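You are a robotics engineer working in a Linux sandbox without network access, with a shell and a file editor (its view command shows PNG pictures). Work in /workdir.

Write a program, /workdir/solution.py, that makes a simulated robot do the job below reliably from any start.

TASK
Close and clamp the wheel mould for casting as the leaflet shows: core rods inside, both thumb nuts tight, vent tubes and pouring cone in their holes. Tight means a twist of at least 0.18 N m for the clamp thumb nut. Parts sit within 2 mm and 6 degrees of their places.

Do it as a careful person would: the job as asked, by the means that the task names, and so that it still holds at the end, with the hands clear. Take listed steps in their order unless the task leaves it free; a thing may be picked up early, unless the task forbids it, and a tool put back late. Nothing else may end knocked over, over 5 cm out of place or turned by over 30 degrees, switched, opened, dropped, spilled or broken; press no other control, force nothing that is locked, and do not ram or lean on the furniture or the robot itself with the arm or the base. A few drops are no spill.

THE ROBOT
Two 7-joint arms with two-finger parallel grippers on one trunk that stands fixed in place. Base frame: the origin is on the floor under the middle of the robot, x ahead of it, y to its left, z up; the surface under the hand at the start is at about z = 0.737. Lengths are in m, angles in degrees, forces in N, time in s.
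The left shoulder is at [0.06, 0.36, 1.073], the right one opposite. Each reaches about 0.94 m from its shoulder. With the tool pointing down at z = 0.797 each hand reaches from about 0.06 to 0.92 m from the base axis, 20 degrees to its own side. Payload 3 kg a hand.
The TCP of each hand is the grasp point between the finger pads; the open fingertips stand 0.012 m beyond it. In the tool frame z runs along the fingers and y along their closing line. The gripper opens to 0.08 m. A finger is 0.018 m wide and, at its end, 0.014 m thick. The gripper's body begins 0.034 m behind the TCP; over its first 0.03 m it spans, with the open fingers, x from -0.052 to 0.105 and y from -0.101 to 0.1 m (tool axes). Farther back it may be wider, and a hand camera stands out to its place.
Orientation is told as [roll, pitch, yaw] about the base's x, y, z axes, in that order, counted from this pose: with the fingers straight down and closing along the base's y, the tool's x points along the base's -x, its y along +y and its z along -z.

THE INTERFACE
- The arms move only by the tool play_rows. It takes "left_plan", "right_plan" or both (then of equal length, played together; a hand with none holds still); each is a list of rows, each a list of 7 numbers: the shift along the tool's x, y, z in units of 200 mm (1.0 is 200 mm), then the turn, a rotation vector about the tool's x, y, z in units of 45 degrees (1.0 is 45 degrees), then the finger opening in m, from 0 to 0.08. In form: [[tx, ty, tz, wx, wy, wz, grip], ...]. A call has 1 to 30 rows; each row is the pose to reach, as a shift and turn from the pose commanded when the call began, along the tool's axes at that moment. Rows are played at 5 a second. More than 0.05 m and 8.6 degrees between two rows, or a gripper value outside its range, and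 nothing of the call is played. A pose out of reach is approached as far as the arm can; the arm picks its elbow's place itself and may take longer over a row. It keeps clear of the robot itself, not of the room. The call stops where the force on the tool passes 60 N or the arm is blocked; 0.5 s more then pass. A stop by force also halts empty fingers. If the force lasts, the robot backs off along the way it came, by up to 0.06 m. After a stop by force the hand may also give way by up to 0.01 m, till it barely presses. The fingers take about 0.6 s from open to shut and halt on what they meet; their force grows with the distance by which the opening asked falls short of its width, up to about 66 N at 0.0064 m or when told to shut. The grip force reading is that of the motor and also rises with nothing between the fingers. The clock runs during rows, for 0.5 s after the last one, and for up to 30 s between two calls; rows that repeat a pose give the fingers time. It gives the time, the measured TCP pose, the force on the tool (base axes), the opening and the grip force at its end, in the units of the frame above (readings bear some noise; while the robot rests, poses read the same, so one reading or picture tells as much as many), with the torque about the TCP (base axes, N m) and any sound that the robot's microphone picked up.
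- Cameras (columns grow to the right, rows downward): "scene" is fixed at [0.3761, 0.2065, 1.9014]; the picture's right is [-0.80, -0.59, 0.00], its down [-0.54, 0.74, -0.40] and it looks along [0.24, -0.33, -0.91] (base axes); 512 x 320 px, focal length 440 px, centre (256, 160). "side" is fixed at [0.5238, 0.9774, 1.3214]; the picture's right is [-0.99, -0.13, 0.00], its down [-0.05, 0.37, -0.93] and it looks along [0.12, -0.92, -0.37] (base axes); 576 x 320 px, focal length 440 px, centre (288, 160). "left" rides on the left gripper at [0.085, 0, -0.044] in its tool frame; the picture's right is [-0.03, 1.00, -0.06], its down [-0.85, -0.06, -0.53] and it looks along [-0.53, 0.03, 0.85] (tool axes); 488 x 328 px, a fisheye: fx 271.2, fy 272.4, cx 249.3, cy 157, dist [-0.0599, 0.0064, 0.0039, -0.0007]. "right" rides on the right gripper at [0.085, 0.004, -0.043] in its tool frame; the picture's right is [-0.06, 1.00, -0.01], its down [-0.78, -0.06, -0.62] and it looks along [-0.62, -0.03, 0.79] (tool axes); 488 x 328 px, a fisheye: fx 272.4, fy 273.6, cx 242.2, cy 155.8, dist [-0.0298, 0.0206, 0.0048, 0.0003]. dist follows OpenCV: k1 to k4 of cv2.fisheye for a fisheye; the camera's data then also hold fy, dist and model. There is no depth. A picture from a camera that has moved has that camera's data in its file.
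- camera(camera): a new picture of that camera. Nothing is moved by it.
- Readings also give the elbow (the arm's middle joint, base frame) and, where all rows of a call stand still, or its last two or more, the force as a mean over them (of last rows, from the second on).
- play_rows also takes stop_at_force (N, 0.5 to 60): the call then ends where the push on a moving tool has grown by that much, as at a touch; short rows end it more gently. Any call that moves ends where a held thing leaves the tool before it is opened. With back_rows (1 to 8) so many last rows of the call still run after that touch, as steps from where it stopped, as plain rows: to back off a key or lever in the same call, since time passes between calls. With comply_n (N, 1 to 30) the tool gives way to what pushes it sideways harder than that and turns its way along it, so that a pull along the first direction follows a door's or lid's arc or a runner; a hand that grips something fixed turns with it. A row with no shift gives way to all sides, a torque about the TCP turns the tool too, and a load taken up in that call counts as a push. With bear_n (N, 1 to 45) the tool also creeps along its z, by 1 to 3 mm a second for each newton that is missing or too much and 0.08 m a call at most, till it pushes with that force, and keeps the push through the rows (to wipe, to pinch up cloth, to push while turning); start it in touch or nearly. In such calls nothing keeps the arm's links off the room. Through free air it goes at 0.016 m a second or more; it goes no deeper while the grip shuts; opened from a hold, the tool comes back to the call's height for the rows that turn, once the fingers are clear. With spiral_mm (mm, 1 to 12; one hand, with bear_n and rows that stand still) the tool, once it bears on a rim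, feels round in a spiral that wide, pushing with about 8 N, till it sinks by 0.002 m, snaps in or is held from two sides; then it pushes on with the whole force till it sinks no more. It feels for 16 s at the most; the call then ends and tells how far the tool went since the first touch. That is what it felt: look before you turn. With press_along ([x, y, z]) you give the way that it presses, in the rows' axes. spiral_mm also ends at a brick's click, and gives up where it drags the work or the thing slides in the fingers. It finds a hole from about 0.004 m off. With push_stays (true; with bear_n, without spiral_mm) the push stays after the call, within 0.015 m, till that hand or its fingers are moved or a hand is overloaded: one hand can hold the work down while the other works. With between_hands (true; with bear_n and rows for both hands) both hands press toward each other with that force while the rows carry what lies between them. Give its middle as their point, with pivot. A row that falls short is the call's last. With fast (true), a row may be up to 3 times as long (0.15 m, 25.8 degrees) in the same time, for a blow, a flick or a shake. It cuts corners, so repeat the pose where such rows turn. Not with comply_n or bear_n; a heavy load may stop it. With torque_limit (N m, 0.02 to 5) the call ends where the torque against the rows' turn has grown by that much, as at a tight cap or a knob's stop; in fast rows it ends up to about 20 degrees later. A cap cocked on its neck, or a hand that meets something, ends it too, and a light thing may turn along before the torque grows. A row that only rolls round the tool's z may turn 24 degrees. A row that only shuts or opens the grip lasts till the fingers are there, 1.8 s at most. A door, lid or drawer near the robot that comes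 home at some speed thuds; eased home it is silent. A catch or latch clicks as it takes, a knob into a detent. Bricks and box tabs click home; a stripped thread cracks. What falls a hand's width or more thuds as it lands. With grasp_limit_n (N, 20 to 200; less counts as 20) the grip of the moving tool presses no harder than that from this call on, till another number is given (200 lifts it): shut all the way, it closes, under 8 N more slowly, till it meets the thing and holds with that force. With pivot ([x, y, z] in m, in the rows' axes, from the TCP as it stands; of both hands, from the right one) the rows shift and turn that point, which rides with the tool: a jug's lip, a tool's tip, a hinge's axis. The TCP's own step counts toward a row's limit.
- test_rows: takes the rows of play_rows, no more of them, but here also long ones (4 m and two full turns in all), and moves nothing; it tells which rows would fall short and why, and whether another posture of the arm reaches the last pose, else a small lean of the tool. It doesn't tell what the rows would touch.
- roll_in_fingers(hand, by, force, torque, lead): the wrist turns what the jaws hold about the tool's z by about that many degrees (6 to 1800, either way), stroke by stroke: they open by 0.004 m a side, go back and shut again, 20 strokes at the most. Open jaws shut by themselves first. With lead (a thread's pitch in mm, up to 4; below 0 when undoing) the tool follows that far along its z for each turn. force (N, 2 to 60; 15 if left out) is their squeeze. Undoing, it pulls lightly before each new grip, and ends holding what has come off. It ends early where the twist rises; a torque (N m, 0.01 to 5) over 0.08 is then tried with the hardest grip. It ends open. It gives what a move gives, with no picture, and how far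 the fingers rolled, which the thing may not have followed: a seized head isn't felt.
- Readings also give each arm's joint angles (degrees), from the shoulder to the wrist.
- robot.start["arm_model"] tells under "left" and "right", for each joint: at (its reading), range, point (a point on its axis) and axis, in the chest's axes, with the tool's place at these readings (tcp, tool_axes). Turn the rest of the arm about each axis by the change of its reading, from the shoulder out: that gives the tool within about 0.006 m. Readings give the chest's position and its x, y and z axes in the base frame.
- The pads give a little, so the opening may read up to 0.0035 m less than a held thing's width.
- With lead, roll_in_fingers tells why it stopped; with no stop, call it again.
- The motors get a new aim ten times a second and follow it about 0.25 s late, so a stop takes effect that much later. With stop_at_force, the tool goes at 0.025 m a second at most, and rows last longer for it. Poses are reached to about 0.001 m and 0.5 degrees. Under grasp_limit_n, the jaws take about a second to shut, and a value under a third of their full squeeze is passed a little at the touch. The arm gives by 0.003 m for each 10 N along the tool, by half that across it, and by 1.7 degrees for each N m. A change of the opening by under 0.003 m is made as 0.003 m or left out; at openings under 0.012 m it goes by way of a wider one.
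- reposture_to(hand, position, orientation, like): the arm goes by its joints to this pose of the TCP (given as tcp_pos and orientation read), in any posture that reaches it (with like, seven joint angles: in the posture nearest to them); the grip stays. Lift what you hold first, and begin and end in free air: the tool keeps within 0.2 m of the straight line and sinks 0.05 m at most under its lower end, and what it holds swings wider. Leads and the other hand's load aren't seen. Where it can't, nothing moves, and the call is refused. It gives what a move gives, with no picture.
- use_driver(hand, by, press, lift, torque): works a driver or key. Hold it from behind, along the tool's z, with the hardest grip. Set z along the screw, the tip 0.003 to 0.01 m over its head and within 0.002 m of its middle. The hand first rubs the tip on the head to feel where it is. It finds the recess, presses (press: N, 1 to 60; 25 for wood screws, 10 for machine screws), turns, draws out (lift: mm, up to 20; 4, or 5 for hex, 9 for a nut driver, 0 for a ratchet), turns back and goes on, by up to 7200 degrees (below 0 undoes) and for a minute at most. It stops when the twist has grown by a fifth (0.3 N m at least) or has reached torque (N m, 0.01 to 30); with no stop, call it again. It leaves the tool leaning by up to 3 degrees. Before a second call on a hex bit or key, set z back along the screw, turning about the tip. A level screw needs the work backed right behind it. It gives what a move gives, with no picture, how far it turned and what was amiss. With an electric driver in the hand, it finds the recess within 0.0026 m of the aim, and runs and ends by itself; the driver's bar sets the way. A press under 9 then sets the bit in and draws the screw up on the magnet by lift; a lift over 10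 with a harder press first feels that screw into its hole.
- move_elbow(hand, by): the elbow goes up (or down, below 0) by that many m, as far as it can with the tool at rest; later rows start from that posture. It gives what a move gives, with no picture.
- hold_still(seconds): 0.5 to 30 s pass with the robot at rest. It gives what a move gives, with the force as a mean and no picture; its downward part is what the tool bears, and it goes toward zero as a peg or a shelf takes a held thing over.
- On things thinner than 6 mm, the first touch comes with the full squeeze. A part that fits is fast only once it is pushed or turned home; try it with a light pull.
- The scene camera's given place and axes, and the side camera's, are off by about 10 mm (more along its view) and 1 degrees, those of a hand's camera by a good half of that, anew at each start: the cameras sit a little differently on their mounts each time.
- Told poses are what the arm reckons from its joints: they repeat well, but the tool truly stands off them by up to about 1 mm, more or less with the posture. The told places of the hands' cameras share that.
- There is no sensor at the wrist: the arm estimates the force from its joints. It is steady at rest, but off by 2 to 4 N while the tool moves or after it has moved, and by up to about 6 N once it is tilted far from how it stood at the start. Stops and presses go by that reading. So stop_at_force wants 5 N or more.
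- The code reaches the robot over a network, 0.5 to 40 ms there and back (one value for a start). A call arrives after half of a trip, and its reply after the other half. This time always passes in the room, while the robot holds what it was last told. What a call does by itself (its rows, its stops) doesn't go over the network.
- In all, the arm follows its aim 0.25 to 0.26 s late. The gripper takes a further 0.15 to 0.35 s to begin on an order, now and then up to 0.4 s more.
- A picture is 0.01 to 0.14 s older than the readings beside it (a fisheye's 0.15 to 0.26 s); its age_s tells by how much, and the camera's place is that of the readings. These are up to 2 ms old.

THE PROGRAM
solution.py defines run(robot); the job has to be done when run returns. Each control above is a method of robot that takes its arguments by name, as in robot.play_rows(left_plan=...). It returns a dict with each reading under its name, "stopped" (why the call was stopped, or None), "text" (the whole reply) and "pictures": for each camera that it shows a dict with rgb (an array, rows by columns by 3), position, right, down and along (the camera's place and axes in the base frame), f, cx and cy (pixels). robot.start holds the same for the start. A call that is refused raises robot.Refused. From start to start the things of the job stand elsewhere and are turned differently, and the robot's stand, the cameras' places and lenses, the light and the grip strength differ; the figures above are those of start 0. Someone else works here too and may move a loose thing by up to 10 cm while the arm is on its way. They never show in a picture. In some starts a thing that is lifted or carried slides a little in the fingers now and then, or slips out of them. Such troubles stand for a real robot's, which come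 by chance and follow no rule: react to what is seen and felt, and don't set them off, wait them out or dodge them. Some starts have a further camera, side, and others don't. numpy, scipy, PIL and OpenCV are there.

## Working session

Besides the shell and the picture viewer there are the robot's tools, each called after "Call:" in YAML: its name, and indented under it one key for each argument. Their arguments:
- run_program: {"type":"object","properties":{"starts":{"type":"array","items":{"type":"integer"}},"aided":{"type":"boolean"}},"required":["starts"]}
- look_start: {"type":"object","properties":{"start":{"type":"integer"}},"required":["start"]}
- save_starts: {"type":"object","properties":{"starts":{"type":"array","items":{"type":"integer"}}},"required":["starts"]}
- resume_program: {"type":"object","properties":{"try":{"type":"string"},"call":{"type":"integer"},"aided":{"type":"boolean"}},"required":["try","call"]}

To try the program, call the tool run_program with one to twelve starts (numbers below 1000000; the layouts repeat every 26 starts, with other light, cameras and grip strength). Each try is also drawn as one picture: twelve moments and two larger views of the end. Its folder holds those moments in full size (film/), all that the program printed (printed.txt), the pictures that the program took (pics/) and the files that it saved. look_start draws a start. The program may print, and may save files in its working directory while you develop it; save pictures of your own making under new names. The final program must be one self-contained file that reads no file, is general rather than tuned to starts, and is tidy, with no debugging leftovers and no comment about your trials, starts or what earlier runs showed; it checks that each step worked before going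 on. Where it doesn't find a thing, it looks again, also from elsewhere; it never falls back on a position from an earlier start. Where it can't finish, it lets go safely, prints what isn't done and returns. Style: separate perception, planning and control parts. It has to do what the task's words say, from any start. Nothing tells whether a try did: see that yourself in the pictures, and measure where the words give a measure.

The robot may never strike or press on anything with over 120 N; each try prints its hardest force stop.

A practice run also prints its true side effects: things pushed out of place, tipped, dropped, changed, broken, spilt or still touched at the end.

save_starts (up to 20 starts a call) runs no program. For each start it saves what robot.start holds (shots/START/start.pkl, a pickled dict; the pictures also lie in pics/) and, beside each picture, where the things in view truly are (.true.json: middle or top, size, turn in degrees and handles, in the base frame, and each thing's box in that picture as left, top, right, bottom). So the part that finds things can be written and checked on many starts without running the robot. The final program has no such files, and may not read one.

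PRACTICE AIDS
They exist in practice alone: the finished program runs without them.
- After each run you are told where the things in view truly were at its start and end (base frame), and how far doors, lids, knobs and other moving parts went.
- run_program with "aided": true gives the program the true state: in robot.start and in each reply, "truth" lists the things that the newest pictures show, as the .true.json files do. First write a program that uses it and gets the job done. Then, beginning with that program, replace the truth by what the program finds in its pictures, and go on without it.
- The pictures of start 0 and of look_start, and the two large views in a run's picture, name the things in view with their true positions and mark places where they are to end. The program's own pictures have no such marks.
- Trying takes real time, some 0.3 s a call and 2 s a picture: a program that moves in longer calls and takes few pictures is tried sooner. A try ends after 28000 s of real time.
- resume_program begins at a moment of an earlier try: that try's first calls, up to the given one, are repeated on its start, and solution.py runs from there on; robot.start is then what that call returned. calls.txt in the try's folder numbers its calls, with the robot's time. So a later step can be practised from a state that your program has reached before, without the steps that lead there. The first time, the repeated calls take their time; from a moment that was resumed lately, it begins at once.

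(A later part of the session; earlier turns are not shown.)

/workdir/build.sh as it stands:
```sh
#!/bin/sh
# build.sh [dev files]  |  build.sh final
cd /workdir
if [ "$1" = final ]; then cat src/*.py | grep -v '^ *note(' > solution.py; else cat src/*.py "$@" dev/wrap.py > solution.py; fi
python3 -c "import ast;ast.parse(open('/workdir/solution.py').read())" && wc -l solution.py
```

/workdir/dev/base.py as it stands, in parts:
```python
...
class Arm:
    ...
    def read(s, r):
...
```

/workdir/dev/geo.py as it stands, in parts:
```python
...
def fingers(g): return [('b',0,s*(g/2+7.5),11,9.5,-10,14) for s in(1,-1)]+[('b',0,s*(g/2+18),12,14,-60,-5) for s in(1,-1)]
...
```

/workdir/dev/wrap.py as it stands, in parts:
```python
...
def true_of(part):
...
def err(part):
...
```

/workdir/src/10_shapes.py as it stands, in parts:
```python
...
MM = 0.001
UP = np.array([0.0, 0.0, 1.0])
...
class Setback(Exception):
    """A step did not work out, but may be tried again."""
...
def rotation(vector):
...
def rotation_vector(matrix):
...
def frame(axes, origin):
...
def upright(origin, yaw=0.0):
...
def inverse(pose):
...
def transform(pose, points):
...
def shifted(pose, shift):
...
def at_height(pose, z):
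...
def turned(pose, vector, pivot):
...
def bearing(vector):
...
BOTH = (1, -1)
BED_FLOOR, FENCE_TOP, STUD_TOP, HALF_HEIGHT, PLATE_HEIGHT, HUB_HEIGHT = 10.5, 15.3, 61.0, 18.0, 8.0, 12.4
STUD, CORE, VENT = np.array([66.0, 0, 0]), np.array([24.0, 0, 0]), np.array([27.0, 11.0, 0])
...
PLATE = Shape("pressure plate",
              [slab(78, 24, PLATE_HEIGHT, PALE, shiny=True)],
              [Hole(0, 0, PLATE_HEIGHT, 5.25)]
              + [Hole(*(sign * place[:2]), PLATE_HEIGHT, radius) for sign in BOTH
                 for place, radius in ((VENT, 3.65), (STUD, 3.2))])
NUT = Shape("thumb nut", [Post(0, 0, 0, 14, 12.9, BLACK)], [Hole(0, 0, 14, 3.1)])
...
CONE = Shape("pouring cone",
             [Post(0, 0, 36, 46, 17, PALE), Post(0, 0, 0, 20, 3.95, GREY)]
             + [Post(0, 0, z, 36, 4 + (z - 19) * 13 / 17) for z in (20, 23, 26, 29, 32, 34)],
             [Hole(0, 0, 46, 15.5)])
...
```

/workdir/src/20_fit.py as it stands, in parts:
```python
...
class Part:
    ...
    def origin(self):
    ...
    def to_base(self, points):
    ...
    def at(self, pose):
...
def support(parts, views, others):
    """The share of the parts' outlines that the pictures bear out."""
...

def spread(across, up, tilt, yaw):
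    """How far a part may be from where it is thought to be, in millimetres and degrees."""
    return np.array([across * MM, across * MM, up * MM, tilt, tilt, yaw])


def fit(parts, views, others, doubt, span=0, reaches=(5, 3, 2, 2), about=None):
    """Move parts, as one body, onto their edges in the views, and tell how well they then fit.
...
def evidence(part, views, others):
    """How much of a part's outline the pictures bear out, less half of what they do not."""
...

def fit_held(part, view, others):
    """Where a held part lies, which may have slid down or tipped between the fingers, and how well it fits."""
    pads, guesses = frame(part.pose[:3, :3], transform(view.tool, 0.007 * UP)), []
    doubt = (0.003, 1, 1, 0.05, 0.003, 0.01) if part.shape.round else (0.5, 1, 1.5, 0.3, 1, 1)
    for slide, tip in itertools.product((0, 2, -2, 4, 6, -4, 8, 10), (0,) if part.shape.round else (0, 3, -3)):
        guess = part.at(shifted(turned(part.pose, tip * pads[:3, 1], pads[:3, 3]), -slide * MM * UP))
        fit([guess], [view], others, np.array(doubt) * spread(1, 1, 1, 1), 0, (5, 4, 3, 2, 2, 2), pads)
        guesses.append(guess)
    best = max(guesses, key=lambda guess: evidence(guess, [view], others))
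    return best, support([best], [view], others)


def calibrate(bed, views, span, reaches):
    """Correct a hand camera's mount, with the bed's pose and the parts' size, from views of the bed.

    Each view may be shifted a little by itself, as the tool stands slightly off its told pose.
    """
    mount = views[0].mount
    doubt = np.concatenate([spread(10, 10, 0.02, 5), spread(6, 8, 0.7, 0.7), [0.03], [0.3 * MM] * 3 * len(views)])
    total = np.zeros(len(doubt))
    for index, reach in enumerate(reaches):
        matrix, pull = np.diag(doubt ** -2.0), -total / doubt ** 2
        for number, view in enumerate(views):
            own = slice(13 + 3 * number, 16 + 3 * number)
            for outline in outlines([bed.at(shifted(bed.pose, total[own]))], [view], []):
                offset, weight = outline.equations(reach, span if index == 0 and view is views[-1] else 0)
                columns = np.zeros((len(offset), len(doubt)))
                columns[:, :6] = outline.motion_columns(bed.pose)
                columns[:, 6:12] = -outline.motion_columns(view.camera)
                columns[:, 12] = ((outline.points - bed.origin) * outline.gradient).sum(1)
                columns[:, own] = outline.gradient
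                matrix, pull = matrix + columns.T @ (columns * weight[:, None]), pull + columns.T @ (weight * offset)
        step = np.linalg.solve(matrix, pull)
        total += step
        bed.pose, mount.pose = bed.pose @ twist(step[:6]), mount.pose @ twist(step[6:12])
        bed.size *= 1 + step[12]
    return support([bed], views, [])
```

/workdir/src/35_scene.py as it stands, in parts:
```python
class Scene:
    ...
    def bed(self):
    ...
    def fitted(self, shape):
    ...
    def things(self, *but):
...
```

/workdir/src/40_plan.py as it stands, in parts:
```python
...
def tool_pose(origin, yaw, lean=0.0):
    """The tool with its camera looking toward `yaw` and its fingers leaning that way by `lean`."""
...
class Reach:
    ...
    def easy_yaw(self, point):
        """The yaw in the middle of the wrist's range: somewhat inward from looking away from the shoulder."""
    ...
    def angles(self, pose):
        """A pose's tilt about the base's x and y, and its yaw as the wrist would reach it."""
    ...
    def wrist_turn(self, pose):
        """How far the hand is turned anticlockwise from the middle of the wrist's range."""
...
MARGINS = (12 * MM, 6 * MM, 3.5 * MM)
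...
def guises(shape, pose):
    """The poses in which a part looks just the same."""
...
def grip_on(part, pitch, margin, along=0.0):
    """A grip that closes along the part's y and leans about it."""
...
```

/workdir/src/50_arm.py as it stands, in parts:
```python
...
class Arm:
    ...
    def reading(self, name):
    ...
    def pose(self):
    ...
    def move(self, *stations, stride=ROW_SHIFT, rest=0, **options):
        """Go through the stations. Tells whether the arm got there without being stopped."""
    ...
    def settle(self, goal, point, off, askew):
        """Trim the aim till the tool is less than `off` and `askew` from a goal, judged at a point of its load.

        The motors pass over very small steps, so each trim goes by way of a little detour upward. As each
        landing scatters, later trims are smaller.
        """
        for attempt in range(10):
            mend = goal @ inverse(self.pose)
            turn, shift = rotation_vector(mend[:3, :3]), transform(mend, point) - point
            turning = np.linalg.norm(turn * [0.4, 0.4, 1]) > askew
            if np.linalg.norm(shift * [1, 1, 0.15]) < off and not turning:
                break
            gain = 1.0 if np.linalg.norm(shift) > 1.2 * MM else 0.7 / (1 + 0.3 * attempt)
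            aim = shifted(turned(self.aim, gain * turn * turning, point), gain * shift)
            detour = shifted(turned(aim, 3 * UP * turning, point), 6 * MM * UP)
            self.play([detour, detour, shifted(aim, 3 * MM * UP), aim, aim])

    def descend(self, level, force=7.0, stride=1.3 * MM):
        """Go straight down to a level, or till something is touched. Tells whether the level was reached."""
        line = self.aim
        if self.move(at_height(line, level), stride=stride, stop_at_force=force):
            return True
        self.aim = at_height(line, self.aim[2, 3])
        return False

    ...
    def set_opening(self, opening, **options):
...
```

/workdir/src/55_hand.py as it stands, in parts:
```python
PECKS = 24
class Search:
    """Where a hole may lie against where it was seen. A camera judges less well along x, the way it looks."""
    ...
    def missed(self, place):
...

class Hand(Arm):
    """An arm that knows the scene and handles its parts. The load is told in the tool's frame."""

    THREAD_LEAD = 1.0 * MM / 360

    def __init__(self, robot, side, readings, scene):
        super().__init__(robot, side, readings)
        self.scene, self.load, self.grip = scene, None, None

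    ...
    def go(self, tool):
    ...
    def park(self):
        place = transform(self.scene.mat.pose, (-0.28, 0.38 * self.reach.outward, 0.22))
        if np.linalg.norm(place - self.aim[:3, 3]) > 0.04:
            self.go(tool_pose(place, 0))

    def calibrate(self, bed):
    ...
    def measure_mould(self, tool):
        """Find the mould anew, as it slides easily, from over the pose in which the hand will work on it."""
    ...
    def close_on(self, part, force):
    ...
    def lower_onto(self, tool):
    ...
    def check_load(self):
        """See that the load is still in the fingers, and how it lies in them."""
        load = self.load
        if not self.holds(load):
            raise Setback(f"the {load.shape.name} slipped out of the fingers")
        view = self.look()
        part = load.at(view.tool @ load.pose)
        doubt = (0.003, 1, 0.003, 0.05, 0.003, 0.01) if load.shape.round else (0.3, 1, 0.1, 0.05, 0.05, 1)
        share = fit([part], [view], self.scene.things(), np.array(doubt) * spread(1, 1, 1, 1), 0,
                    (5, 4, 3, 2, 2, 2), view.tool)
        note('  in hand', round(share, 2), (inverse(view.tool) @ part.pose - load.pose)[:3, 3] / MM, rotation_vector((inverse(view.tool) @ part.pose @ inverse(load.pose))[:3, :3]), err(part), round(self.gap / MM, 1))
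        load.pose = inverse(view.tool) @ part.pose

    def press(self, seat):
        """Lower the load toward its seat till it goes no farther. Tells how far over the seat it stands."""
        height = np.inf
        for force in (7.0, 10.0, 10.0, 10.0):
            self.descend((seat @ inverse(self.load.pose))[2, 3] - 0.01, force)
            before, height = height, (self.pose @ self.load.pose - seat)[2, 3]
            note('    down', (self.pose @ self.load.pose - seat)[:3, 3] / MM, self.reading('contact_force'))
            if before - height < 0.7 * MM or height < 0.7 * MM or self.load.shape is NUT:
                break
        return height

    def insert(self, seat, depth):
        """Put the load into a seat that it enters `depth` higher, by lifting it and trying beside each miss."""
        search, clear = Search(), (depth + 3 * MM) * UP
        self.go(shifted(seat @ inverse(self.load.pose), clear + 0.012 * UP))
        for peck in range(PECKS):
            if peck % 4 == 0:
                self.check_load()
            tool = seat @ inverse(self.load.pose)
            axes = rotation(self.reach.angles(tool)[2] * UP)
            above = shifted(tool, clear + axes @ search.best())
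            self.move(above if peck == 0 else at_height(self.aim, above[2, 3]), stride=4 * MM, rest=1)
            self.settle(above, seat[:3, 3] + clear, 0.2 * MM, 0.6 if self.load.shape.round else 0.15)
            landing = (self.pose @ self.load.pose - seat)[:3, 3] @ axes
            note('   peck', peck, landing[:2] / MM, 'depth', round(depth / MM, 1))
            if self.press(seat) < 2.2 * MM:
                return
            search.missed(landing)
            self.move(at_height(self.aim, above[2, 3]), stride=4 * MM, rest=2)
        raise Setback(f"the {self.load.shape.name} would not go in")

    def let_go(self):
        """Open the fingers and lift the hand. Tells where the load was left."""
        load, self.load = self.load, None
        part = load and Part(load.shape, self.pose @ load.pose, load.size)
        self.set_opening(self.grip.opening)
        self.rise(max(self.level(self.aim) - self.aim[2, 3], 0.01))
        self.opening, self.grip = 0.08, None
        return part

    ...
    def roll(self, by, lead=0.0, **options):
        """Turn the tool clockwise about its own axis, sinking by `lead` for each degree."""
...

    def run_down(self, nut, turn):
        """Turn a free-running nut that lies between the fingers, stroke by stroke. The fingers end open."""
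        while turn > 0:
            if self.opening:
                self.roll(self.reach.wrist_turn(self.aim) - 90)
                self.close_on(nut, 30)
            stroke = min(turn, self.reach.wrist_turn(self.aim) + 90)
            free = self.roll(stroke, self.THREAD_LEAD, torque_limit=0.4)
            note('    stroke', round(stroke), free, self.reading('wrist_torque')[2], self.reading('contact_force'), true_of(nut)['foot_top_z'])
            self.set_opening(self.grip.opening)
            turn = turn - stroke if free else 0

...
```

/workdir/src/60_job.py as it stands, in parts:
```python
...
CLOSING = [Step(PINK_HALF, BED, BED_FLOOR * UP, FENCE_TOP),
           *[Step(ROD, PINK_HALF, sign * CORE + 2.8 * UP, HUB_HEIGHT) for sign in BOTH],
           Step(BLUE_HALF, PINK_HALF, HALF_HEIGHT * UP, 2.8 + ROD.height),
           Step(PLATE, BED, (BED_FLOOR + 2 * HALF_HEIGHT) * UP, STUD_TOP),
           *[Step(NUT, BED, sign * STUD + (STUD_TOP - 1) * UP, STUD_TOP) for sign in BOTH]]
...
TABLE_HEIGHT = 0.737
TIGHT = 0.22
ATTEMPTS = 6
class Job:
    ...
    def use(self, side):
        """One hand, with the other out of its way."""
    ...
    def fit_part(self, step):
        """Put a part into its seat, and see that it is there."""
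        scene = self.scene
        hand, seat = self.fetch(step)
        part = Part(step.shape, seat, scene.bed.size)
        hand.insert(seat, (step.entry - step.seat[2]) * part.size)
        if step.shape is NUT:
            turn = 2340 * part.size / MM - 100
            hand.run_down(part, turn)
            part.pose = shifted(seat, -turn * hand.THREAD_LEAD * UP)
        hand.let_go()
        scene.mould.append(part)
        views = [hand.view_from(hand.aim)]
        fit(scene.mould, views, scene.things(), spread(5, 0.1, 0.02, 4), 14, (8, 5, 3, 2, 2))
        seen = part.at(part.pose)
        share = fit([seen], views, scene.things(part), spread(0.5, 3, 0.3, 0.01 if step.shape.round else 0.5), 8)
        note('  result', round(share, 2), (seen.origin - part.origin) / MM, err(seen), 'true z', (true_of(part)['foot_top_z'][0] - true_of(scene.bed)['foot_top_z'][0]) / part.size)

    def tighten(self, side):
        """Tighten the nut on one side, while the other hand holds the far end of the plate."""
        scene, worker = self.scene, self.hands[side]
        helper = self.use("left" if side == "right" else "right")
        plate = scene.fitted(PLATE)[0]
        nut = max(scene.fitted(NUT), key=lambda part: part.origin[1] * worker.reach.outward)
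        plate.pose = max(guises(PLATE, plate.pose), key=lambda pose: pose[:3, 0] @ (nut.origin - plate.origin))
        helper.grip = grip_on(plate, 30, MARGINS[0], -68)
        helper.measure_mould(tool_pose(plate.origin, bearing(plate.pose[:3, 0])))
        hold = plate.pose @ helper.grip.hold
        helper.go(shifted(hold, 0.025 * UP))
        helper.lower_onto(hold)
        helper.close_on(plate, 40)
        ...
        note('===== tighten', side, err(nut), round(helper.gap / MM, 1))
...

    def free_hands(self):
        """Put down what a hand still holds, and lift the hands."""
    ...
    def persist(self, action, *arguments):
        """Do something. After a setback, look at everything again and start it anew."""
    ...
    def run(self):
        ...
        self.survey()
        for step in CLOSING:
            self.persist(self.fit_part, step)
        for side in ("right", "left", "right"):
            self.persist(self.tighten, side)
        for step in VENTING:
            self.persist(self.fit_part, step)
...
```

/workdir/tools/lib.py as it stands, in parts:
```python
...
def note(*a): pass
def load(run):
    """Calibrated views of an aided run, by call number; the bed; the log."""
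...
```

View /workdir/view/m.png

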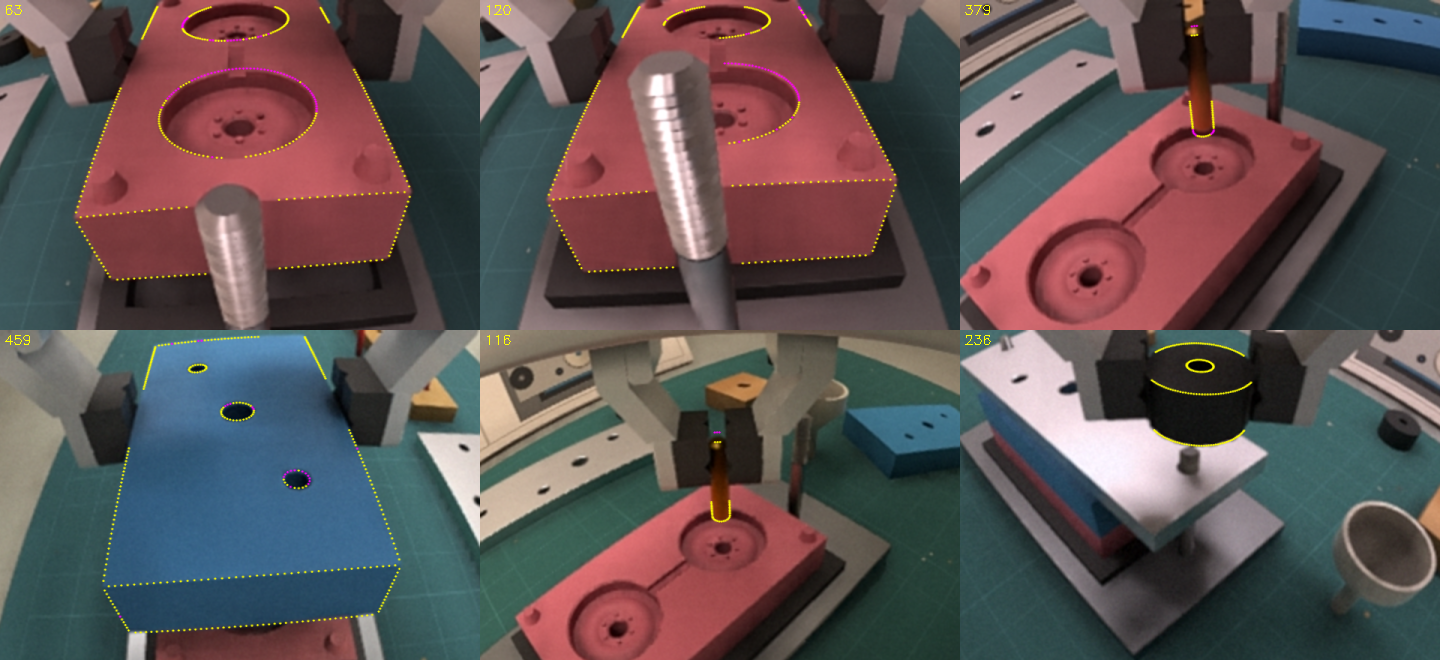

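```bash
cd /workdir && python3 - <<'E'
def sub(p,*pairs):
    s=open(p).read()
    for a,b in zip(pairs[::2],pairs[1::2]):
        assert s.count(a)==1,(p,a,s.count(a)); s=s.replace(a,b)
    open(p,'w').write(s)
def cut(p,a,b,new):
    s=open(p).read(); i=s.index(a); j=s.index(b,i) if b else len(s); open(p,'w').write(s[:i]+new+s[j:])
open('tools/ed.py','w').write('''def sub(p,*pairs):
    s=open(p).read()
    for a,b in zip(pairs[::2],pairs[1::2]):
        assert s.count(a)==1,(p,a,s.count(a)); s=s.replace(a,b)
    open(p,'w').write(s)
def cut(p,a,b,new):
    s=open(p).read(); i=s.index(a); j=s.index(b,i) if b else len(s); open(p,'w').write(s[:i]+new+s[j:])
''')
cut('src/20_fit.py','def fit_held','def calibrate','''def fit_held(part, view, others):
    """Where a held part lies, which may have slid down or tipped between the fingers.

    One view cannot tell how far off a round part is, so it counts as either slid or shifted, not both.
    """
    shape, pads = part.shape, frame(part.pose[:3, :3], transform(view.tool, 0.007 * UP))

    def guess(slide, tip, doubt):
        moved = part.at(shifted(turned(part.pose, tip * pads[:3, 1], pads[:3, 3]), -slide * MM * UP))
        fit([moved], [view], others, np.array(doubt) * spread(1, 1, 1, 1), 0, (5, 4, 3, 2, 2, 2), pads)
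        return moved

    sliding = (FIXED, 1, 1, FIXED, FIXED, FIXED) if shape.round else (0.5, 1, 1.5, 0.3, 1, 1)
    guesses = [guess(slide, tip, sliding) for slide in range(-4, 12, 2) for tip in ((0,) if shape.round else (0, 3, -3))]
    best = max(guesses, key=lambda moved: evidence(moved, [view], others))
    if shape.round and abs(best.origin[2] - part.origin[2]) < 2.2 * MM:
        return guess(0, 0, (FIXED if shape.slender else 1, 1, FIXED, 0.05, 1 if shape is CONE else FIXED, FIXED))
    return best


''')
sub('src/20_fit.py','''def spread(across''','''FIXED = 0.003


def spread(across''')
cut('src/50_arm.py','        for attempt in range(10)','    def descend','''        for attempt in range(7):
            mend = goal @ inverse(self.pose)
            turn, shift = rotation_vector(mend[:3, :3]), (transform(mend, point) - point) * [1, 1, attempt == 0]
            turning = np.linalg.norm(turn * [0.4, 0.4, 1]) > askew
            if np.linalg.norm(shift * [1, 1, 0.15]) < off * (1 + 0.15 * attempt) and not turning:
                break
            gain = 1.0 if np.linalg.norm(shift) > 1.2 * MM else 0.7 / (1 + 0.3 * attempt)
            aim = shifted(turned(self.aim, gain * turn * turning, point), gain * shift)
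            detour = shifted(turned(aim, 3 * UP * turning, point), 6 * MM * UP)
            self.play([detour, detour, shifted(aim, 3 * MM * UP), aim, aim])

''')
H='src/55_hand.py'
cut(H,'        part = load.at(view.tool @ load.pose)','    def press','''        things = self.scene.things()
        part = fit_held(load.at(view.tool @ load.pose), view, things)
        note('  in hand', round(support([part], [view], things), 2), (inverse(load.pose) @ inverse(view.tool) @ part.pose)[:3, 3] / MM, rotation_vector((inverse(load.pose) @ inverse(view.tool) @ part.pose)[:3, :3]), err(part), round(self.gap / MM, 1))
        load.pose = inverse(view.tool) @ part.pose

''')
cut(H,'        search, clear = Search()','    def let_go','''        search, shape = Search(), self.load.shape
        clear = (depth + (4 if shape.round else 3) * MM) * UP
        self.go(shifted(seat @ inverse(self.load.pose), clear + 0.012 * UP))
        for _ in range(PECKS):
            self.check_load()
            tool = seat @ inverse(self.load.pose)
            axes = rotation(self.reach.angles(tool)[2] * UP)
            above = shifted(tool, clear + axes @ search.best())
            self.move(shifted(above, 5 * MM * UP), above, stride=4 * MM, rest=1)
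            self.settle(above, seat[:3, 3] + clear, 0.2 * MM, 0.6 if shape.round else 0.15)
            note('   peck', _, search.best()[:2] / MM, ((self.pose @ self.load.pose - seat)[:3, 3] @ axes)[:2] / MM, 'depth', round(depth / MM, 1))
            if self.press(seat) < (4.5 if shape.round else 2.2) * MM:
                return
            search.missed((self.pose @ self.load.pose - seat)[:3, 3] @ axes)
            self.move(at_height(self.aim, max(above[2, 3], self.aim[2, 3] + 3 * MM)), stride=4 * MM, rest=3)
        raise Setback(f"the {shape.name} would not go in")

''')
cut(H,'    def run_down',None,'''    def screw(self, nut, turn):
        """Turn a free-running nut that lies between the fingers, stroke by stroke. The fingers end open."""
        while turn > 0:
            if self.opening:
                self.roll(self.reach.wrist_turn(self.aim) - 90)
                self.close_on(nut, 30)
            stroke = np.clip(self.reach.wrist_turn(self.aim) + 90, 0, turn)
            free = self.roll(stroke, self.THREAD_LEAD, torque_limit=0.4)
            note('    stroke', round(stroke), free, self.reading('wrist_torque')[2], self.reading('contact_force'), true_of(nut)['foot_top_z'])
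            self.set_opening(self.grip.opening)
            turn = turn - stroke if free else 0

    def straddle(self, part, grip):
        """Bring the open fingers round a part of the mould."""
        self.grip = grip
        self.set_opening(grip.opening)
        self.go(shifted(part.pose @ grip.hold, 0.025 * UP))
        self.lower_onto(part.pose @ grip.hold)

    def tighten(self, nut, twist):
        """Turn a nut in short strokes till it surely resists with a twist, and then by one stroke more."""
        idle, loaded, tight = [], [], 0
        for _ in range(24):
            idle.append(self.reading("wrist_torque")[2])
            self.close_on(nut, 200)
            for _ in range(3):
                self.roll(20, self.THREAD_LEAD / 2)
                loaded.append(self.reading("wrist_torque")[2])
                if loaded[-1] - np.mean(idle) > 2.5 * twist:
                    break
            note('    tight', np.array(idle[-2:]), np.array(loaded[-3:]), self.reading('gripper_force'), true_of(nut)['yaw'], true_of(nut)['foot_top_z'], true_of(self.scene.bed)['yaw'])
            turn = 20 * (_ + 1)
            self.set_opening(self.grip.opening)
            idle.append(self.reading("wrist_torque")[2])
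            tight += least_rise(idle, loaded) > twist
            if tight == 2:
                return
            self.roll(-turn)
        raise Setback("a thumb nut does not get tight")
''')
sub(H,'''class Hand(Arm)''','''def least_rise(idle, loaded):
    """How far the latest torque readings surely lie over the idle ones, given their noise."""
    return max(np.mean(loaded[-count:]) - np.mean(idle) - 0.1 * np.sqrt(1 / count + 1 / len(idle))
               for count in range(1, min(len(loaded), 12) + 1))


class Hand(Arm)''','''            self.go(tool_pose(place, 0))
''','''            self.go(tool_pose(place, 0))
''')
J='src/60_job.py'
cut(J,'        if step.shape is NUT:\n            turn','        hand.let_go()','''        if step.shape is NUT:
            hand.screw(part, 720)
            part.pose = at_height(seat, (hand.pose @ hand.load.pose)[2, 3])
''')
cut(J,'    def tighten(self, side)','    def free_hands','''    def run_down(self):
        """Run the nut that was put on last down to just over the plate."""
        scene = self.scene
        nut, plate = scene.mould[-1], scene.fitted(PLATE)[0]
        hand = self.use("left" if nut.origin[1] > scene.bed.origin[1] else "right")
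        nut.pose = upright(nut.origin, hand.reach.easy_yaw(nut.origin))
        grip = grip_on(nut, 0, MARGINS[0])
        for _ in range(3):
            views = hand.measure_mould(nut.pose @ grip.hold)
            stud = min((scene.bed.to_base(sign * STUD) for sign in BOTH), key=lambda foot: np.linalg.norm(foot - nut.origin))
            nut.pose = at_height(frame(nut.pose[:3, :3], stud), nut.origin[2])
            share = fit([nut], views, scene.things(), spread(FIXED, 3, FIXED, FIXED), 8)
            play = nut.origin[2] - plate.to_base(PLATE_HEIGHT * UP)[2]
            note('  nut over plate', round(share, 2), round(play / MM, 2), err(nut), true_of(nut)['foot_top_z'], true_of(plate)['foot_top_z'])
            if play < 1.3 * MM:
                return
            hand.straddle(nut, grip)
            hand.screw(nut, (play - 0.6 * MM) / hand.THREAD_LEAD)
            nut.pose = shifted(nut.pose, (0.6 * MM - play) * UP)
            hand.let_go()
        raise Setback("a thumb nut does not run down")

    def tighten(self, side):
        """Tighten the nut on one side, while the other hand holds the far end of the plate."""
        scene, worker = self.scene, self.hands[side]
        helper = self.use("left" if side == "right" else "right")
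        plate = scene.fitted(PLATE)[0]
        nut = max(scene.fitted(NUT), key=lambda part: part.origin[1] * worker.reach.outward)
        plate.pose = max(guises(PLATE, plate.pose), key=lambda pose: pose[:3, 0] @ (nut.origin - plate.origin))
        helper.measure_mould(tool_pose(plate.origin, bearing(plate.pose[:3, 0])))
        helper.straddle(plate, grip_on(plate, 30, 2 * MARGINS[0], -68))
        helper.close_on(plate, 40)
        nut.pose = upright(nut.origin, bearing(-plate.pose[:3, 0]) + 30)
        note('===== tighten', side, err(nut), round(helper.gap / MM, 1))
        worker.straddle(nut, grip_on(nut, 0, MARGINS[0]))
        worker.tighten(nut, TIGHT)
        worker.let_go()
        worker.park()
        helper.let_go()

''')
sub(J,'TIGHT = 0.22','TIGHT = 0.18','''        for step in CLOSING:
            self.persist(self.fit_part, step)
''','''        for step in CLOSING:
            self.persist(self.fit_part, step)
            if step.shape is NUT:
                self.persist(self.run_down)
''')
E
./build.sh dev/stub.py
```

```text
1364 solution.py
```

Call:
run_program:
  starts: [4,6,2,8]
  aided: true

```text
start 4: the program ran to its end; ended at 1035 s after 595 calls; force stops 0; side effects: none; picture: runs/021_start4/film.png
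truly, at the start (base frame, m): pink mould half middle [0.637, 0.218, 0.759], turned -19.0 degrees; blue mould half middle [0.72, -0.157, 0.757], turned 62.0 degrees; pressure plate middle [0.792, 0.045, 0.752], turned -86.0 degrees; brass core rod middle [0.777, 0.301, 0.765], turned -51.0 degrees; vent tube middle [0.788, 0.214, 0.777], turned 170.0 degrees; brass core rod middle [0.782, 0.258, 0.765], turned 88.0 degrees; vent tube middle [0.793, 0.171, 0.777], turned 88.0 degrees; pouring cone middle [0.792, -0.082, 0.771], turned 92.0 degrees; clamp thumb nut middle [0.878, -0.079, 0.755], turned 40.0 degrees; clamp thumb nut middle [0.782, -0.278, 0.755], turned -76.0 degrees; clamp bed middle [0.7, 0.047, 0.778], turned -83.0 degrees; teal project board middle [0.743, 0.052, 0.752], turned -83.0 degrees
truly, at the end (base frame, m): pink mould half middle [0.7, 0.047, 0.769], turned -85.0 degrees; blue mould half middle [0.7, 0.047, 0.784], turned 95.0 degrees; pressure plate middle [0.699, 0.047, 0.797], turned -85.0 degrees; brass core rod middle [0.701, 0.024, 0.776], turned -77.0 degrees; vent tube middle [0.686, 0.072, 0.81], turned 135.0 degrees; brass core rod middle [0.697, 0.071, 0.776], turned 65.0 degrees; vent tube middle [0.712, 0.022, 0.81], turned 55.0 degrees; pouring cone middle [0.699, 0.047, 0.806], turned 135.0 degrees; clamp thumb nut middle [0.694, 0.111, 0.808], turned -75.0 degrees; clamp thumb nut middle [0.705, -0.017, 0.808], turned 100.0 degrees
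 0.16 1.25] [ 1.7 -0.2  0.4]
[509 t=891]   result 0.85 [-0.3   0.09  0.65] e0.6,-0.1,-0.3 true z 35.783
[509 t=891] ===== vent tube vent tube True left 1.1 [  0.  -0. -32.] [ -0.   0. -65.]
[513 t=896]   mould 0.85 clam e0.1,0.6,-1.0,y-0.3 pink e0.7,-0.4,-1.8,y-0.2 blue e0.7,-0.3,-1.7,y-0.4 pres e-0.1,0.1,-0.9,y0.0
[517 t=902]   located 0.95 e-0.2,0.2,0.2
[520 t=907]   hover 0.93 e-0.2,0.2,0.3
[524 t=912]   gripped e-0.2,0.2,0.3 3.7 4.7 52.5 [1.  1.  0.3]
[527 t=917]   in hand 0.86 [0.  0.7 0. ] [-0. -0. -0.] e-0.2,0.4,0.2 3.7
[532 t=925]    peck 0 [0. 0.] [0.04 0.12] depth 18.1
[533 t=928]     down [-0.18  0.12 10.74] [ 1.2  0.8 -0.5]
[534 t=930]     down [-0.18  0.12 10.54] [-0.4  1.8  3.5]
[536 t=931]   in hand 0.89 [ 0.   -0.05  0.  ] [-0.01 -0.   -0.  ] e0.2,0.2,-0.7 3.7
[543 t=942]    peck 1 [0.3 0. ] [ 0.45 -0.23] depth 18.1
[544 t=946]     down [ 0.08 -0.2  10.74] [ 0.7 -0.4  0. ]
[545 t=947]     down [-0.12 -0.   10.54] [ 0.4 -0.3 -0.4]
[547 t=949]   in hand 0.9 [0.   0.02 0.  ] [-0. -0. -0.] e0.3,0.1,-0.2 3.7
[549 t=952]    peck 2 [0.4 0.1] [0.48 0.11] depth 18.1
[550 t=955]     down [ 0.8  -0.59 10.74] [ 1.2  0.4 -0.2]
[551 t=957]     down [ 0.5  -0.49 10.44] [ 1.2  0.6 -0.6]
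[553 t=958]   in hand 0.9 [0. 0. 0.] [ 0. -0. -0.] e-0.5,0.1,-0.2,t1/0 3.7
[554 t=960]    peck 3 [ 0.4 -0.1] [ 0.4  -0.07] depth 18.1
[555 t=963]     down [ 0.4  -0.59 10.74] [ 0.4  0.7 -0.4]
[556 t=965]     down [ 0.3  -0.49 10.54] [0.4 1.  0.6]
[558 t=966]   in hand 0.94 [ 0.   -0.01  0.01] [-0.01 -0.   -0.  ] e-0.5,0.0,-0.7,t1/0 3.7
[560 t=970]    peck 4 [-0.5  0.2] [-0.55  0.25] depth 18.1
[561 t=974]     down [-0.3   0.2   1.45] [0.6 0.3 0.3]
[562 t=976]     down [-0.3   0.1   1.45] [ 1.3 -0.6 -0.9]
[566 t=982]   result 0.89 [-0.1   0.43  0.84] e0.5,-0.8,-0.4 true z 35.783
[566 t=982] ===== pouring cone pouring cone True right 1.5 [ 0. -0. 36.] [ 0.  0. 79.]
[571 t=993]   mould 0.84 clam e0.3,0.9,-1.1,y-0.1 pink e-0.1,0.7,-2.1,y-0.1 blue e-0.2,0.9,-1.9,y-0.3 pres e0.3,0.6,-1.1,y-0.1
[575 t=999]   located 0.94 e0.2,-0.2,0.1
[578 t=1003]   hover 0.86 e0.1,-0.1,0.1
[583 t=1010]   gripped e0.2,0.8,0.1 32.2 33.0 36.0 [-0.7  1.7 -1.5]
[586 t=1015]   in hand 0.7 [ 0.25 -0.43  0.  ] [ 0.01 -0.28  0.  ] e-0.1,0.2,-0.5,t1/0 32.2
[588 t=1018]    peck 0 [0. 0.] [0.14 0.  ] depth 18.1
[589 t=1023]     down [-0.28  0.14  1.13] [-1.3  0.  -1.7]
[590 t=1024]     down [-0.26  0.35  1.03] [-0.3  0.3 -0.3]
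[594 t=1030]   result 0.82 [-0.21 -0.25  0.88] e0.7,0.9,-0.2 true z 35.783
cpu 23

start 6: the program ran to its end; ended at 401 s after 229 calls; force stops 0; side effects: none; picture: runs/021_start6/film.png
truly, at the start (base frame, m): pink mould half middle [0.574, 0.235, 0.763], turned -125.0 degrees; blue mould half middle [0.611, -0.143, 0.761], turned -61.0 degrees; pressure plate middle [0.68, 0.005, 0.756], turned -84.0 degrees; brass core rod middle [0.691, 0.264, 0.769], turned -172.0 degrees; vent tube middle [0.696, 0.175, 0.781], turned -94.0 degrees; brass core rod middle [0.673, 0.208, 0.767], turned -154.0 degrees; vent tube middle [0.699, 0.13, 0.781], turned 61.0 degrees; pouring cone middle [0.663, 0.145, 0.775], turned 98.0 degrees; clamp thumb nut middle [0.765, -0.183, 0.759], turned -110.0 degrees; clamp thumb nut middle [0.595, -0.308, 0.759], turned -63.0 degrees; clamp bed middle [0.598, 0.01, 0.782], turned -86.0 degrees; teal project board middle [0.642, 0.012, 0.755], turned -86.0 degrees
truly, at the end (base frame, m): pink mould half middle [0.598, 0.009, 0.772], turned 94.0 degrees; blue mould half middle [0.598, 0.009, 0.788], turned -86.0 degrees; pressure plate middle [0.68, 0.005, 0.756], turned -84.0 degrees; vent tube middle [0.696, 0.175, 0.781], turned -94.0 degrees; vent tube middle [0.699, 0.13, 0.781], turned 61.0 degrees; pouring cone middle [0.663, 0.145, 0.775], turned 98.0 degrees; clamp thumb nut middle [0.765, -0.183, 0.759], turned -110.0 degrees; clamp thumb nut middle [0.595, -0.308, 0.759], turned -63.0 degrees
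.4 pink e-0.0,0.3,-0.1,y0.0
[108 t=190]   located 0.65 e0.5,-0.4,-0.6
[111 t=196]   hover 0.6 e0.5,-0.4,-0.7
[117 t=204]   gripped e0.5,-0.4,-0.8 4.8 5.8 38.2 [-1.2 -1.9  3.3]
[120 t=209]   in hand 0.7 [0.   0.06 0.  ] [ 0. -0.  0.] e0.1,-0.0,-0.0 5.0
[122 t=212]    peck 0 [0. 0.] [0.03 0.13] depth 9.5
[123 t=216]     down [ 0.92 -0.23 -0.35] [-0.4 -1.2  2.3]
[127 t=222]   result 0.81 [ 0.09  0.18 -0.46] e-0.4,0.4,-0.7 true z 13.084
[127 t=222] ===== blue mould half blue mould half True left 1.3 [  0.  -0. -61.] [ -0.   0. -86.]
[131 t=227]   mould 0.94 clam e-0.0,-0.7,-0.8,y-0.4 pink e0.4,0.3,-0.5,y-0.3
[135 t=233]   located 0.95 e0.0,-0.1,-0.0,y-0.1
[138 t=237]   hover 0.93 e0.0,-0.1,-0.0,y-0.1
[143 t=243]   gripped e0.0,-0.1,0.0,y-0.1 52.0 53.7 16.9 [ 0.6 -2.3  0.4]
[146 t=248]   in hand 0.89 [-0.07  0.   -0.14] [0.35 0.11 0.15] e-0.0,-0.3,0.4,y0.1 52.0
[149 t=254]    peck 0 [0. 0.] [-0.17  0.05] depth 14.7
[150 t=258]     down [ 0.34 -0.23  0.15] [-2.4 -3.6  2. ]
[154 t=263]   result 0.95 [-0.04 -0.13  0.  ] e0.4,0.0,-0.5,y-0.5 true z 28.18
[154 t=263] ===== pressure plate pressure plate True left 11.5 [  0.  -0. -84.] [ -0.   0. -86.]
[158 t=271]   mould 0.93 clam e-0.2,-0.7,-0.6,y-0.4 pink e0.2,0.2,-0.3,y-0.4 blue e0.3,0.0,-0.5,y-0.5
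[162 t=276]   located 0.99 e0.1,-0.6,-0.2,y-0.0
[165 t=281]   hover 0.91 e0.3,-0.6,-0.5,y-0.0
Setback: the left hand touched something on its way down.
[167 t=284] SETBACK
[183 t=314] survey 0.154 0.344 late e0.0,0.0,-0.5,y0.0 tube e0.0,0.0,-0.5 tube e0.0,0.0,-0.5 cone e0.0,0.0,-0.5  nut e0.0,0.0,-0.5  nut e0.0,0.0,-0.5
[183 t=314] ===== pressure plate pressure plate True left 10.7 [  0.  -0. -84.] [ -0.   0. -86.]
[187 t=324]   mould 0.92 clam e-0.0,-0.6,-0.6,y-0.4 pink e0.3,0.1,-0.3,y-0.6 blue e0.4,0.0,-0.5,y-0.5
[191 t=329]   located 0.98 e0.1,-0.4,-0.3,y-0.0
[194 t=334]   hover 0.93 e0.2,-0.5,-0.5,y-0.0
Setback: the left hand touched something on its way down.
[196 t=338] SETBACK
[212 t=367] survey 0.154 0.346 late e0.0,0.0,-0.4,y0.0 tube e0.0,0.0,-0.4 tube e0.0,0.0,-0.4 cone e0.0,0.0,-0.4  nut e0.0,0.0,-0.4  nut e0.0,0.0,-0.4
[212 t=367] ===== pressure plate pressure plate True left 11.3 [  0.  -0. -84.] [ -0.   0. -86.]
[216 t=377]   mould 0.94 clam e-0.0,-0.6,-0.7,y-0.4 pink e0.3,0.1,-0.3,y-0.6 blue e0.4,-0.0,-0.6,y-0.5
[220 t=382]   located 0.99 e0.0,-0.4,-0.4,y-0.0
[223 t=388]   hover 0.91 e0.1,-0.5,-0.4,y-0.0
Setback: the left hand touched something on its way down.
[226 t=392] SETBACK
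too many setbacks
cpu 21

start 2: the program ran to its end; ended at 1049 s after 626 calls; force stops 0; side effects: none; picture: runs/021_start2/film.png
truly, at the start (base frame, m): pink mould half middle [0.646, 0.283, 0.76], turned -13.0 degrees; blue mould half middle [0.644, -0.128, 0.758], turned -151.0 degrees; pressure plate middle [0.749, 0.059, 0.754], turned 94.0 degrees; vent tube middle [0.715, 0.231, 0.776], turned 119.0 degrees; pouring cone middle [0.811, 0.082, 0.771], turned -40.0 degrees; clamp thumb nut middle [0.785, -0.07, 0.756], turned 86.0 degrees; clamp thumb nut middle [0.7, -0.203, 0.756], turned -44.0 degrees; clamp bed middle [0.64, 0.06, 0.778], turned -88.0 degrees; teal project board middle [0.682, 0.061, 0.753], turned -88.0 degrees
truly, at the end (base frame, m): pink mould half middle [0.643, 0.06, 0.769], turned -92.0 degrees; blue mould half middle [0.643, 0.06, 0.784], turned -92.0 degrees; pressure plate middle [0.642, 0.059, 0.797], turned 88.0 degrees; vent tube middle [0.633, 0.085, 0.809], turned 71.0 degrees; vent tube middle [0.652, 0.034, 0.809], turned 168.0 degrees; pouring cone middle [0.642, 0.06, 0.805], turned -58.0 degrees; clamp thumb nut middle [0.644, 0.121, 0.807], turned 82.0 degrees; clamp thumb nut middle [0.641, -0.003, 0.807], turned 47.0 degrees
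0,y0.2 pink e0.1,0.2,-1.5,y0.1 blue e-0.4,-0.5,-1.6,y-0.6 pres e0.1,0.4,-1.1,y-0.4
[517 t=872] ===== tighten right e0.1,-0.5,0.0 44.6
[522 t=884]     tight [0.13] [0.65] 52.1 45.0 [0.8, 0.813] -93.0
[527 t=890]     tight [-0.04  0.07] [0.65 0.47 0.82] 52.0 45.0 [0.8, 0.813] -93.0
[533 t=902] ===== vent tube vent tube True left 0.9 [  0.  -0. -25.] [ -0.   0. -72.]
[537 t=908]   mould 0.89 clam e0.2,0.5,-0.8,y0.2 pink e0.4,0.2,-1.3,y0.1 blue e0.6,-0.5,-1.4,y0.5 pres e0.3,0.5,-0.7,y0.4
[541 t=914]   located 0.86 e-0.3,-0.0,-0.2
[544 t=919]   hover 0.86 e-0.2,0.1,-0.2
[550 t=926]   gripped e-0.2,1.1,-0.2 3.2 4.5 52.2 [ 1.6 -0.4  2.5]
[553 t=932]   in hand 0.85 [ 0.   -0.29  0.  ] [ 0. -0.  0.] e0.5,0.4,0.2 3.2
[557 t=938]    peck 0 [0. 0.] [ 0.06 -0.26] depth 17.3
[558 t=941]     down [-0.11  0.14  9.95] [ 1.4 -1.3  2.5]
[559 t=944]     down [0.19 0.04 1.55] [1.4 0.2 2.6]
[560 t=945]     down [-0.01  0.04  1.55] [1.4 1.5 2.4]
[564 t=950]   result 0.8 [-0.03  0.16  1.56] e0.2,-0.1,0.1 true z 35.234
[564 t=950] ===== vent tube vent tube True left 1.0 [  0.  -0. -29.] [ -0.   0. -72.]
[568 t=954]   mould 0.96 clam e0.3,0.9,-1.2,y0.1 pink e0.4,0.0,-1.9,y0.1 blue e0.4,-0.3,-2.0,y0.5 pres e0.3,0.4,-1.2,y0.5
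[572 t=960]   located 0.92 e-0.4,0.9,-1.0
[575 t=965]   hover 0.95 e-0.4,0.9,-0.9
[582 t=974]   gripped e-0.4,-0.1,-0.8 3.6 4.5 51.8 [-1.   0.4  1.5]
[585 t=980]   in hand 0.87 [0.   0.19 0.  ] [-0. -0. -0.] e-0.3,-0.1,-0.7 3.6
[588 t=985]    peck 0 [0. 0.] [0.02 0.17] depth 17.3
[589 t=988]     down [0.37 0.04 9.59] [-1.9  0.9  3.5]
[590 t=990]     down [0.27 0.14 1.69] [-0.5 -0.5  3.1]
[591 t=992]     down [ 0.77 -0.16  1.59] [-2.6  0.8  9. ]
[595 t=997]   result 0.85 [0.21 0.03 1.43] e0.7,-0.1,-0.3 true z 35.234
[595 t=997] ===== pouring cone pouring cone True left 2.5 [ -2.  -7. -16.] [ -5.  -5. -39.]
[599 t=1003]   mould 0.82 clam e-0.2,0.5,-1.2,y0.1 pink e0.2,-0.1,-1.9,y0.1 blue e0.5,-0.6,-1.9,y0.4 pres e0.9,0.0,-1.1,y0.4
[603 t=1008]   located 0.9 e0.3,0.7,-0.6
[606 t=1013]   hover 0.78 e0.3,0.8,-0.7
[612 t=1021]   gripped e0.4,0.8,-0.7 30.6 31.6 35.1 [ 0.8 -1.2  1.5]
[615 t=1026]   in hand 0.65 [-0.18  0.25  0.  ] [ 0.06  0.03 -0.  ] e0.6,1.0,-0.1 30.6
[618 t=1031]    peck 0 [0. 0.] [-0.1   0.16] depth 17.3
[619 t=1034]     down [-0.18  0.19  9.24] [-0.7 -0.9  2.4]
[620 t=1037]     down [0.12 0.09 1.74] [-1.   0.1  1.6]
[621 t=1038]     down [0.52 0.09 1.74] [1.8 0.8 2.2]
[625 t=1044]   result 0.79 [-0.51  0.4   1.5 ] e0.8,-0.2,-0.0 true z 35.234
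cpu 21

start 8: the program ran to its end; ended at 1025 s after 597 calls; force stops 0; side effects: none; picture: runs/021_start8/film.png
truly, at the start (base frame, m): pink mould half middle [0.603, 0.232, 0.756], turned -126.0 degrees; blue mould half middle [0.699, -0.066, 0.754], turned 140.0 degrees; pressure plate middle [0.79, 0.095, 0.75], turned -90.0 degrees; brass core rod middle [0.726, 0.342, 0.76], turned 77.0 degrees; vent tube middle [0.762, 0.266, 0.774], turned 90.0 degrees; brass core rod middle [0.755, 0.31, 0.762], turned -89.0 degrees; vent tube middle [0.768, 0.223, 0.774], turned -115.0 degrees; pouring cone middle [0.77, -0.024, 0.768], turned -91.0 degrees; clamp thumb nut middle [0.854, -0.086, 0.752], turned -143.0 degrees; clamp thumb nut middle [0.752, -0.196, 0.752], turned 61.0 degrees; clamp bed middle [0.678, 0.098, 0.775], turned -82.0 degrees; teal project board middle [0.721, 0.104, 0.749], turned -82.0 degrees
truly, at the end (base frame, m): pink mould half middle [0.673, 0.096, 0.766], turned 92.0 degrees; blue mould half middle [0.673, 0.096, 0.781], turned 92.0 degrees; pressure plate middle [0.673, 0.097, 0.794], turned -87.0 degrees; brass core rod middle [0.672, 0.119, 0.773], turned 61.0 degrees; vent tube middle [0.684, 0.07, 0.807], turned 38.0 degrees; brass core rod middle [0.674, 0.073, 0.773], turned -121.0 degrees; vent tube middle [0.661, 0.122, 0.807], turned -152.0 degrees; pouring cone middle [0.673, 0.096, 0.803], turned -52.0 degrees; clamp thumb nut middle [0.671, 0.16, 0.805], turned -84.0 degrees; clamp thumb nut middle [0.676, 0.033, 0.805], turned 164.0 degrees
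.45 0.11 0.64] 53.3 -84.0 [0.798, 0.811] -88.0
[494 t=849]   mould 0.93 clam e-0.7,-0.4,-1.3,y-0.4 pink e0.1,0.4,-1.0,y-0.5 blue e-0.4,-0.5,-1.5,y-0.4 pres e-0.7,-0.1,-1.0,y0.1
[498 t=858] ===== tighten right e-0.7,-1.2,-0.5 46.2
[504 t=871]     tight [0.18] [0.56 0.76] 52.8 163.0 [0.798, 0.811] -88.0
[508 t=876]     tight [0.13 0.1 ] [0.56 0.76 0.63] 52.6 163.0 [0.798, 0.811] -88.0
[514 t=888] ===== vent tube vent tube True left 1.0 [  0.  -0. -22.] [  0.   0. -71.]
[518 t=893]   mould 0.96 clam e-0.3,-0.5,-1.5,y0.1 pink e-0.5,0.4,-1.5,y0.1 blue e-0.0,-0.4,-1.9,y0.2 pres e-0.2,0.2,-1.1,y-0.3
[522 t=899]   located 0.94 e-0.5,0.3,-1.0
[525 t=904]   hover 0.91 e-0.5,0.3,-0.9
[529 t=909]   gripped e-0.5,-0.7,-0.8 3.4 4.7 53.0 [0.3 1.1 0.5]
[532 t=915]   in hand 0.94 [0.   0.42 0.  ] [ 0. -0. -0.] e-0.6,-0.2,-0.6 3.7
[533 t=916]    peck 0 [0. 0.] [-0.11 -0.03] depth 17.9
[534 t=921]     down [0.63 0.09 1.66] [ 0.5 -0.8  2.1]
[535 t=922]     down [0.63 0.09 1.56] [ 0.2 -0.7  1.5]
[539 t=927]   result 0.88 [0.07 0.41 1.26] e-0.2,0.3,-0.3 true z 35.05
[539 t=927] ===== vent tube vent tube True left 1.0 [  0.  -0. -27.] [  0.   0. -64.]
[543 t=932]   mould 0.93 clam e-0.5,0.1,-1.3,y0.2 pink e-0.5,0.5,-1.3,y0.2 blue e-0.8,-0.3,-1.7,y0.3 pres e-0.3,0.0,-0.9,y-0.4
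[547 t=937]   located 0.94 e-0.5,0.0,-0.8
[550 t=943]   hover 0.94 e-0.5,0.1,-0.8
[554 t=947]   gripped e-0.5,0.1,-0.7 3.7 4.7 52.7 [ 1.  -0.1  0.6]
[557 t=952]   in hand 0.89 [ 0.   -0.07  0.  ] [ 0. -0. -0.] e-0.3,0.4,-0.3,t1/1 3.7
[560 t=957]    peck 0 [0. 0.] [-0.15  0.1 ] depth 17.9
[561 t=962]     down [0.18 0.28 0.95] [ 0.   0.4 -0.1]
[562 t=963]     down [0.28 0.18 0.95] [0.2 0.  0.3]
[566 t=969]   result 0.83 [-0.31  0.3   0.9 ] e-0.5,-0.5,0.1 true z 35.05
[566 t=969] ===== pouring cone pouring cone True right 1.6 [ 0. -0. 37.] [ 0.  0. 80.]
[571 t=980]   mould 0.86 clam e-0.2,0.8,-1.0,y0.2 pink e-0.3,1.3,-1.1,y0.1 blue e-0.8,0.6,-1.5,y0.2 pres e-0.1,0.4,-0.6,y-0.5
[575 t=986]   located 0.95 e-0.4,0.7,-0.0
[578 t=990]   hover 0.86 e-0.3,0.5,-0.1
[583 t=996]   gripped e-0.3,0.5,-0.1 32.0 32.7 35.8 [ 0.   1.4 -0.9]
[586 t=1001]   in hand 0.65 [ 0.27 -0.22  0.  ] [ 0.02 -0.24  0.  ] e0.1,0.2,0.5 32.0
[589 t=1006]    peck 0 [0. 0.] [0.08 0.04] depth 17.9
[590 t=1010]     down [0.4  0.   9.13] [ 0.7  1.6 -0.1]
[591 t=1013]     down [0.41 0.28 0.93] [-0.5  1.8 -0.4]
[592 t=1014]     down [ 0.5  -0.1   0.43] [ 0.1  0.9 -1.2]
[596 t=1020]   result 0.8 [-0.1  -0.42  1.1 ] e-0.8,-0.1,0.7 true z 35.05
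cpu 23
```

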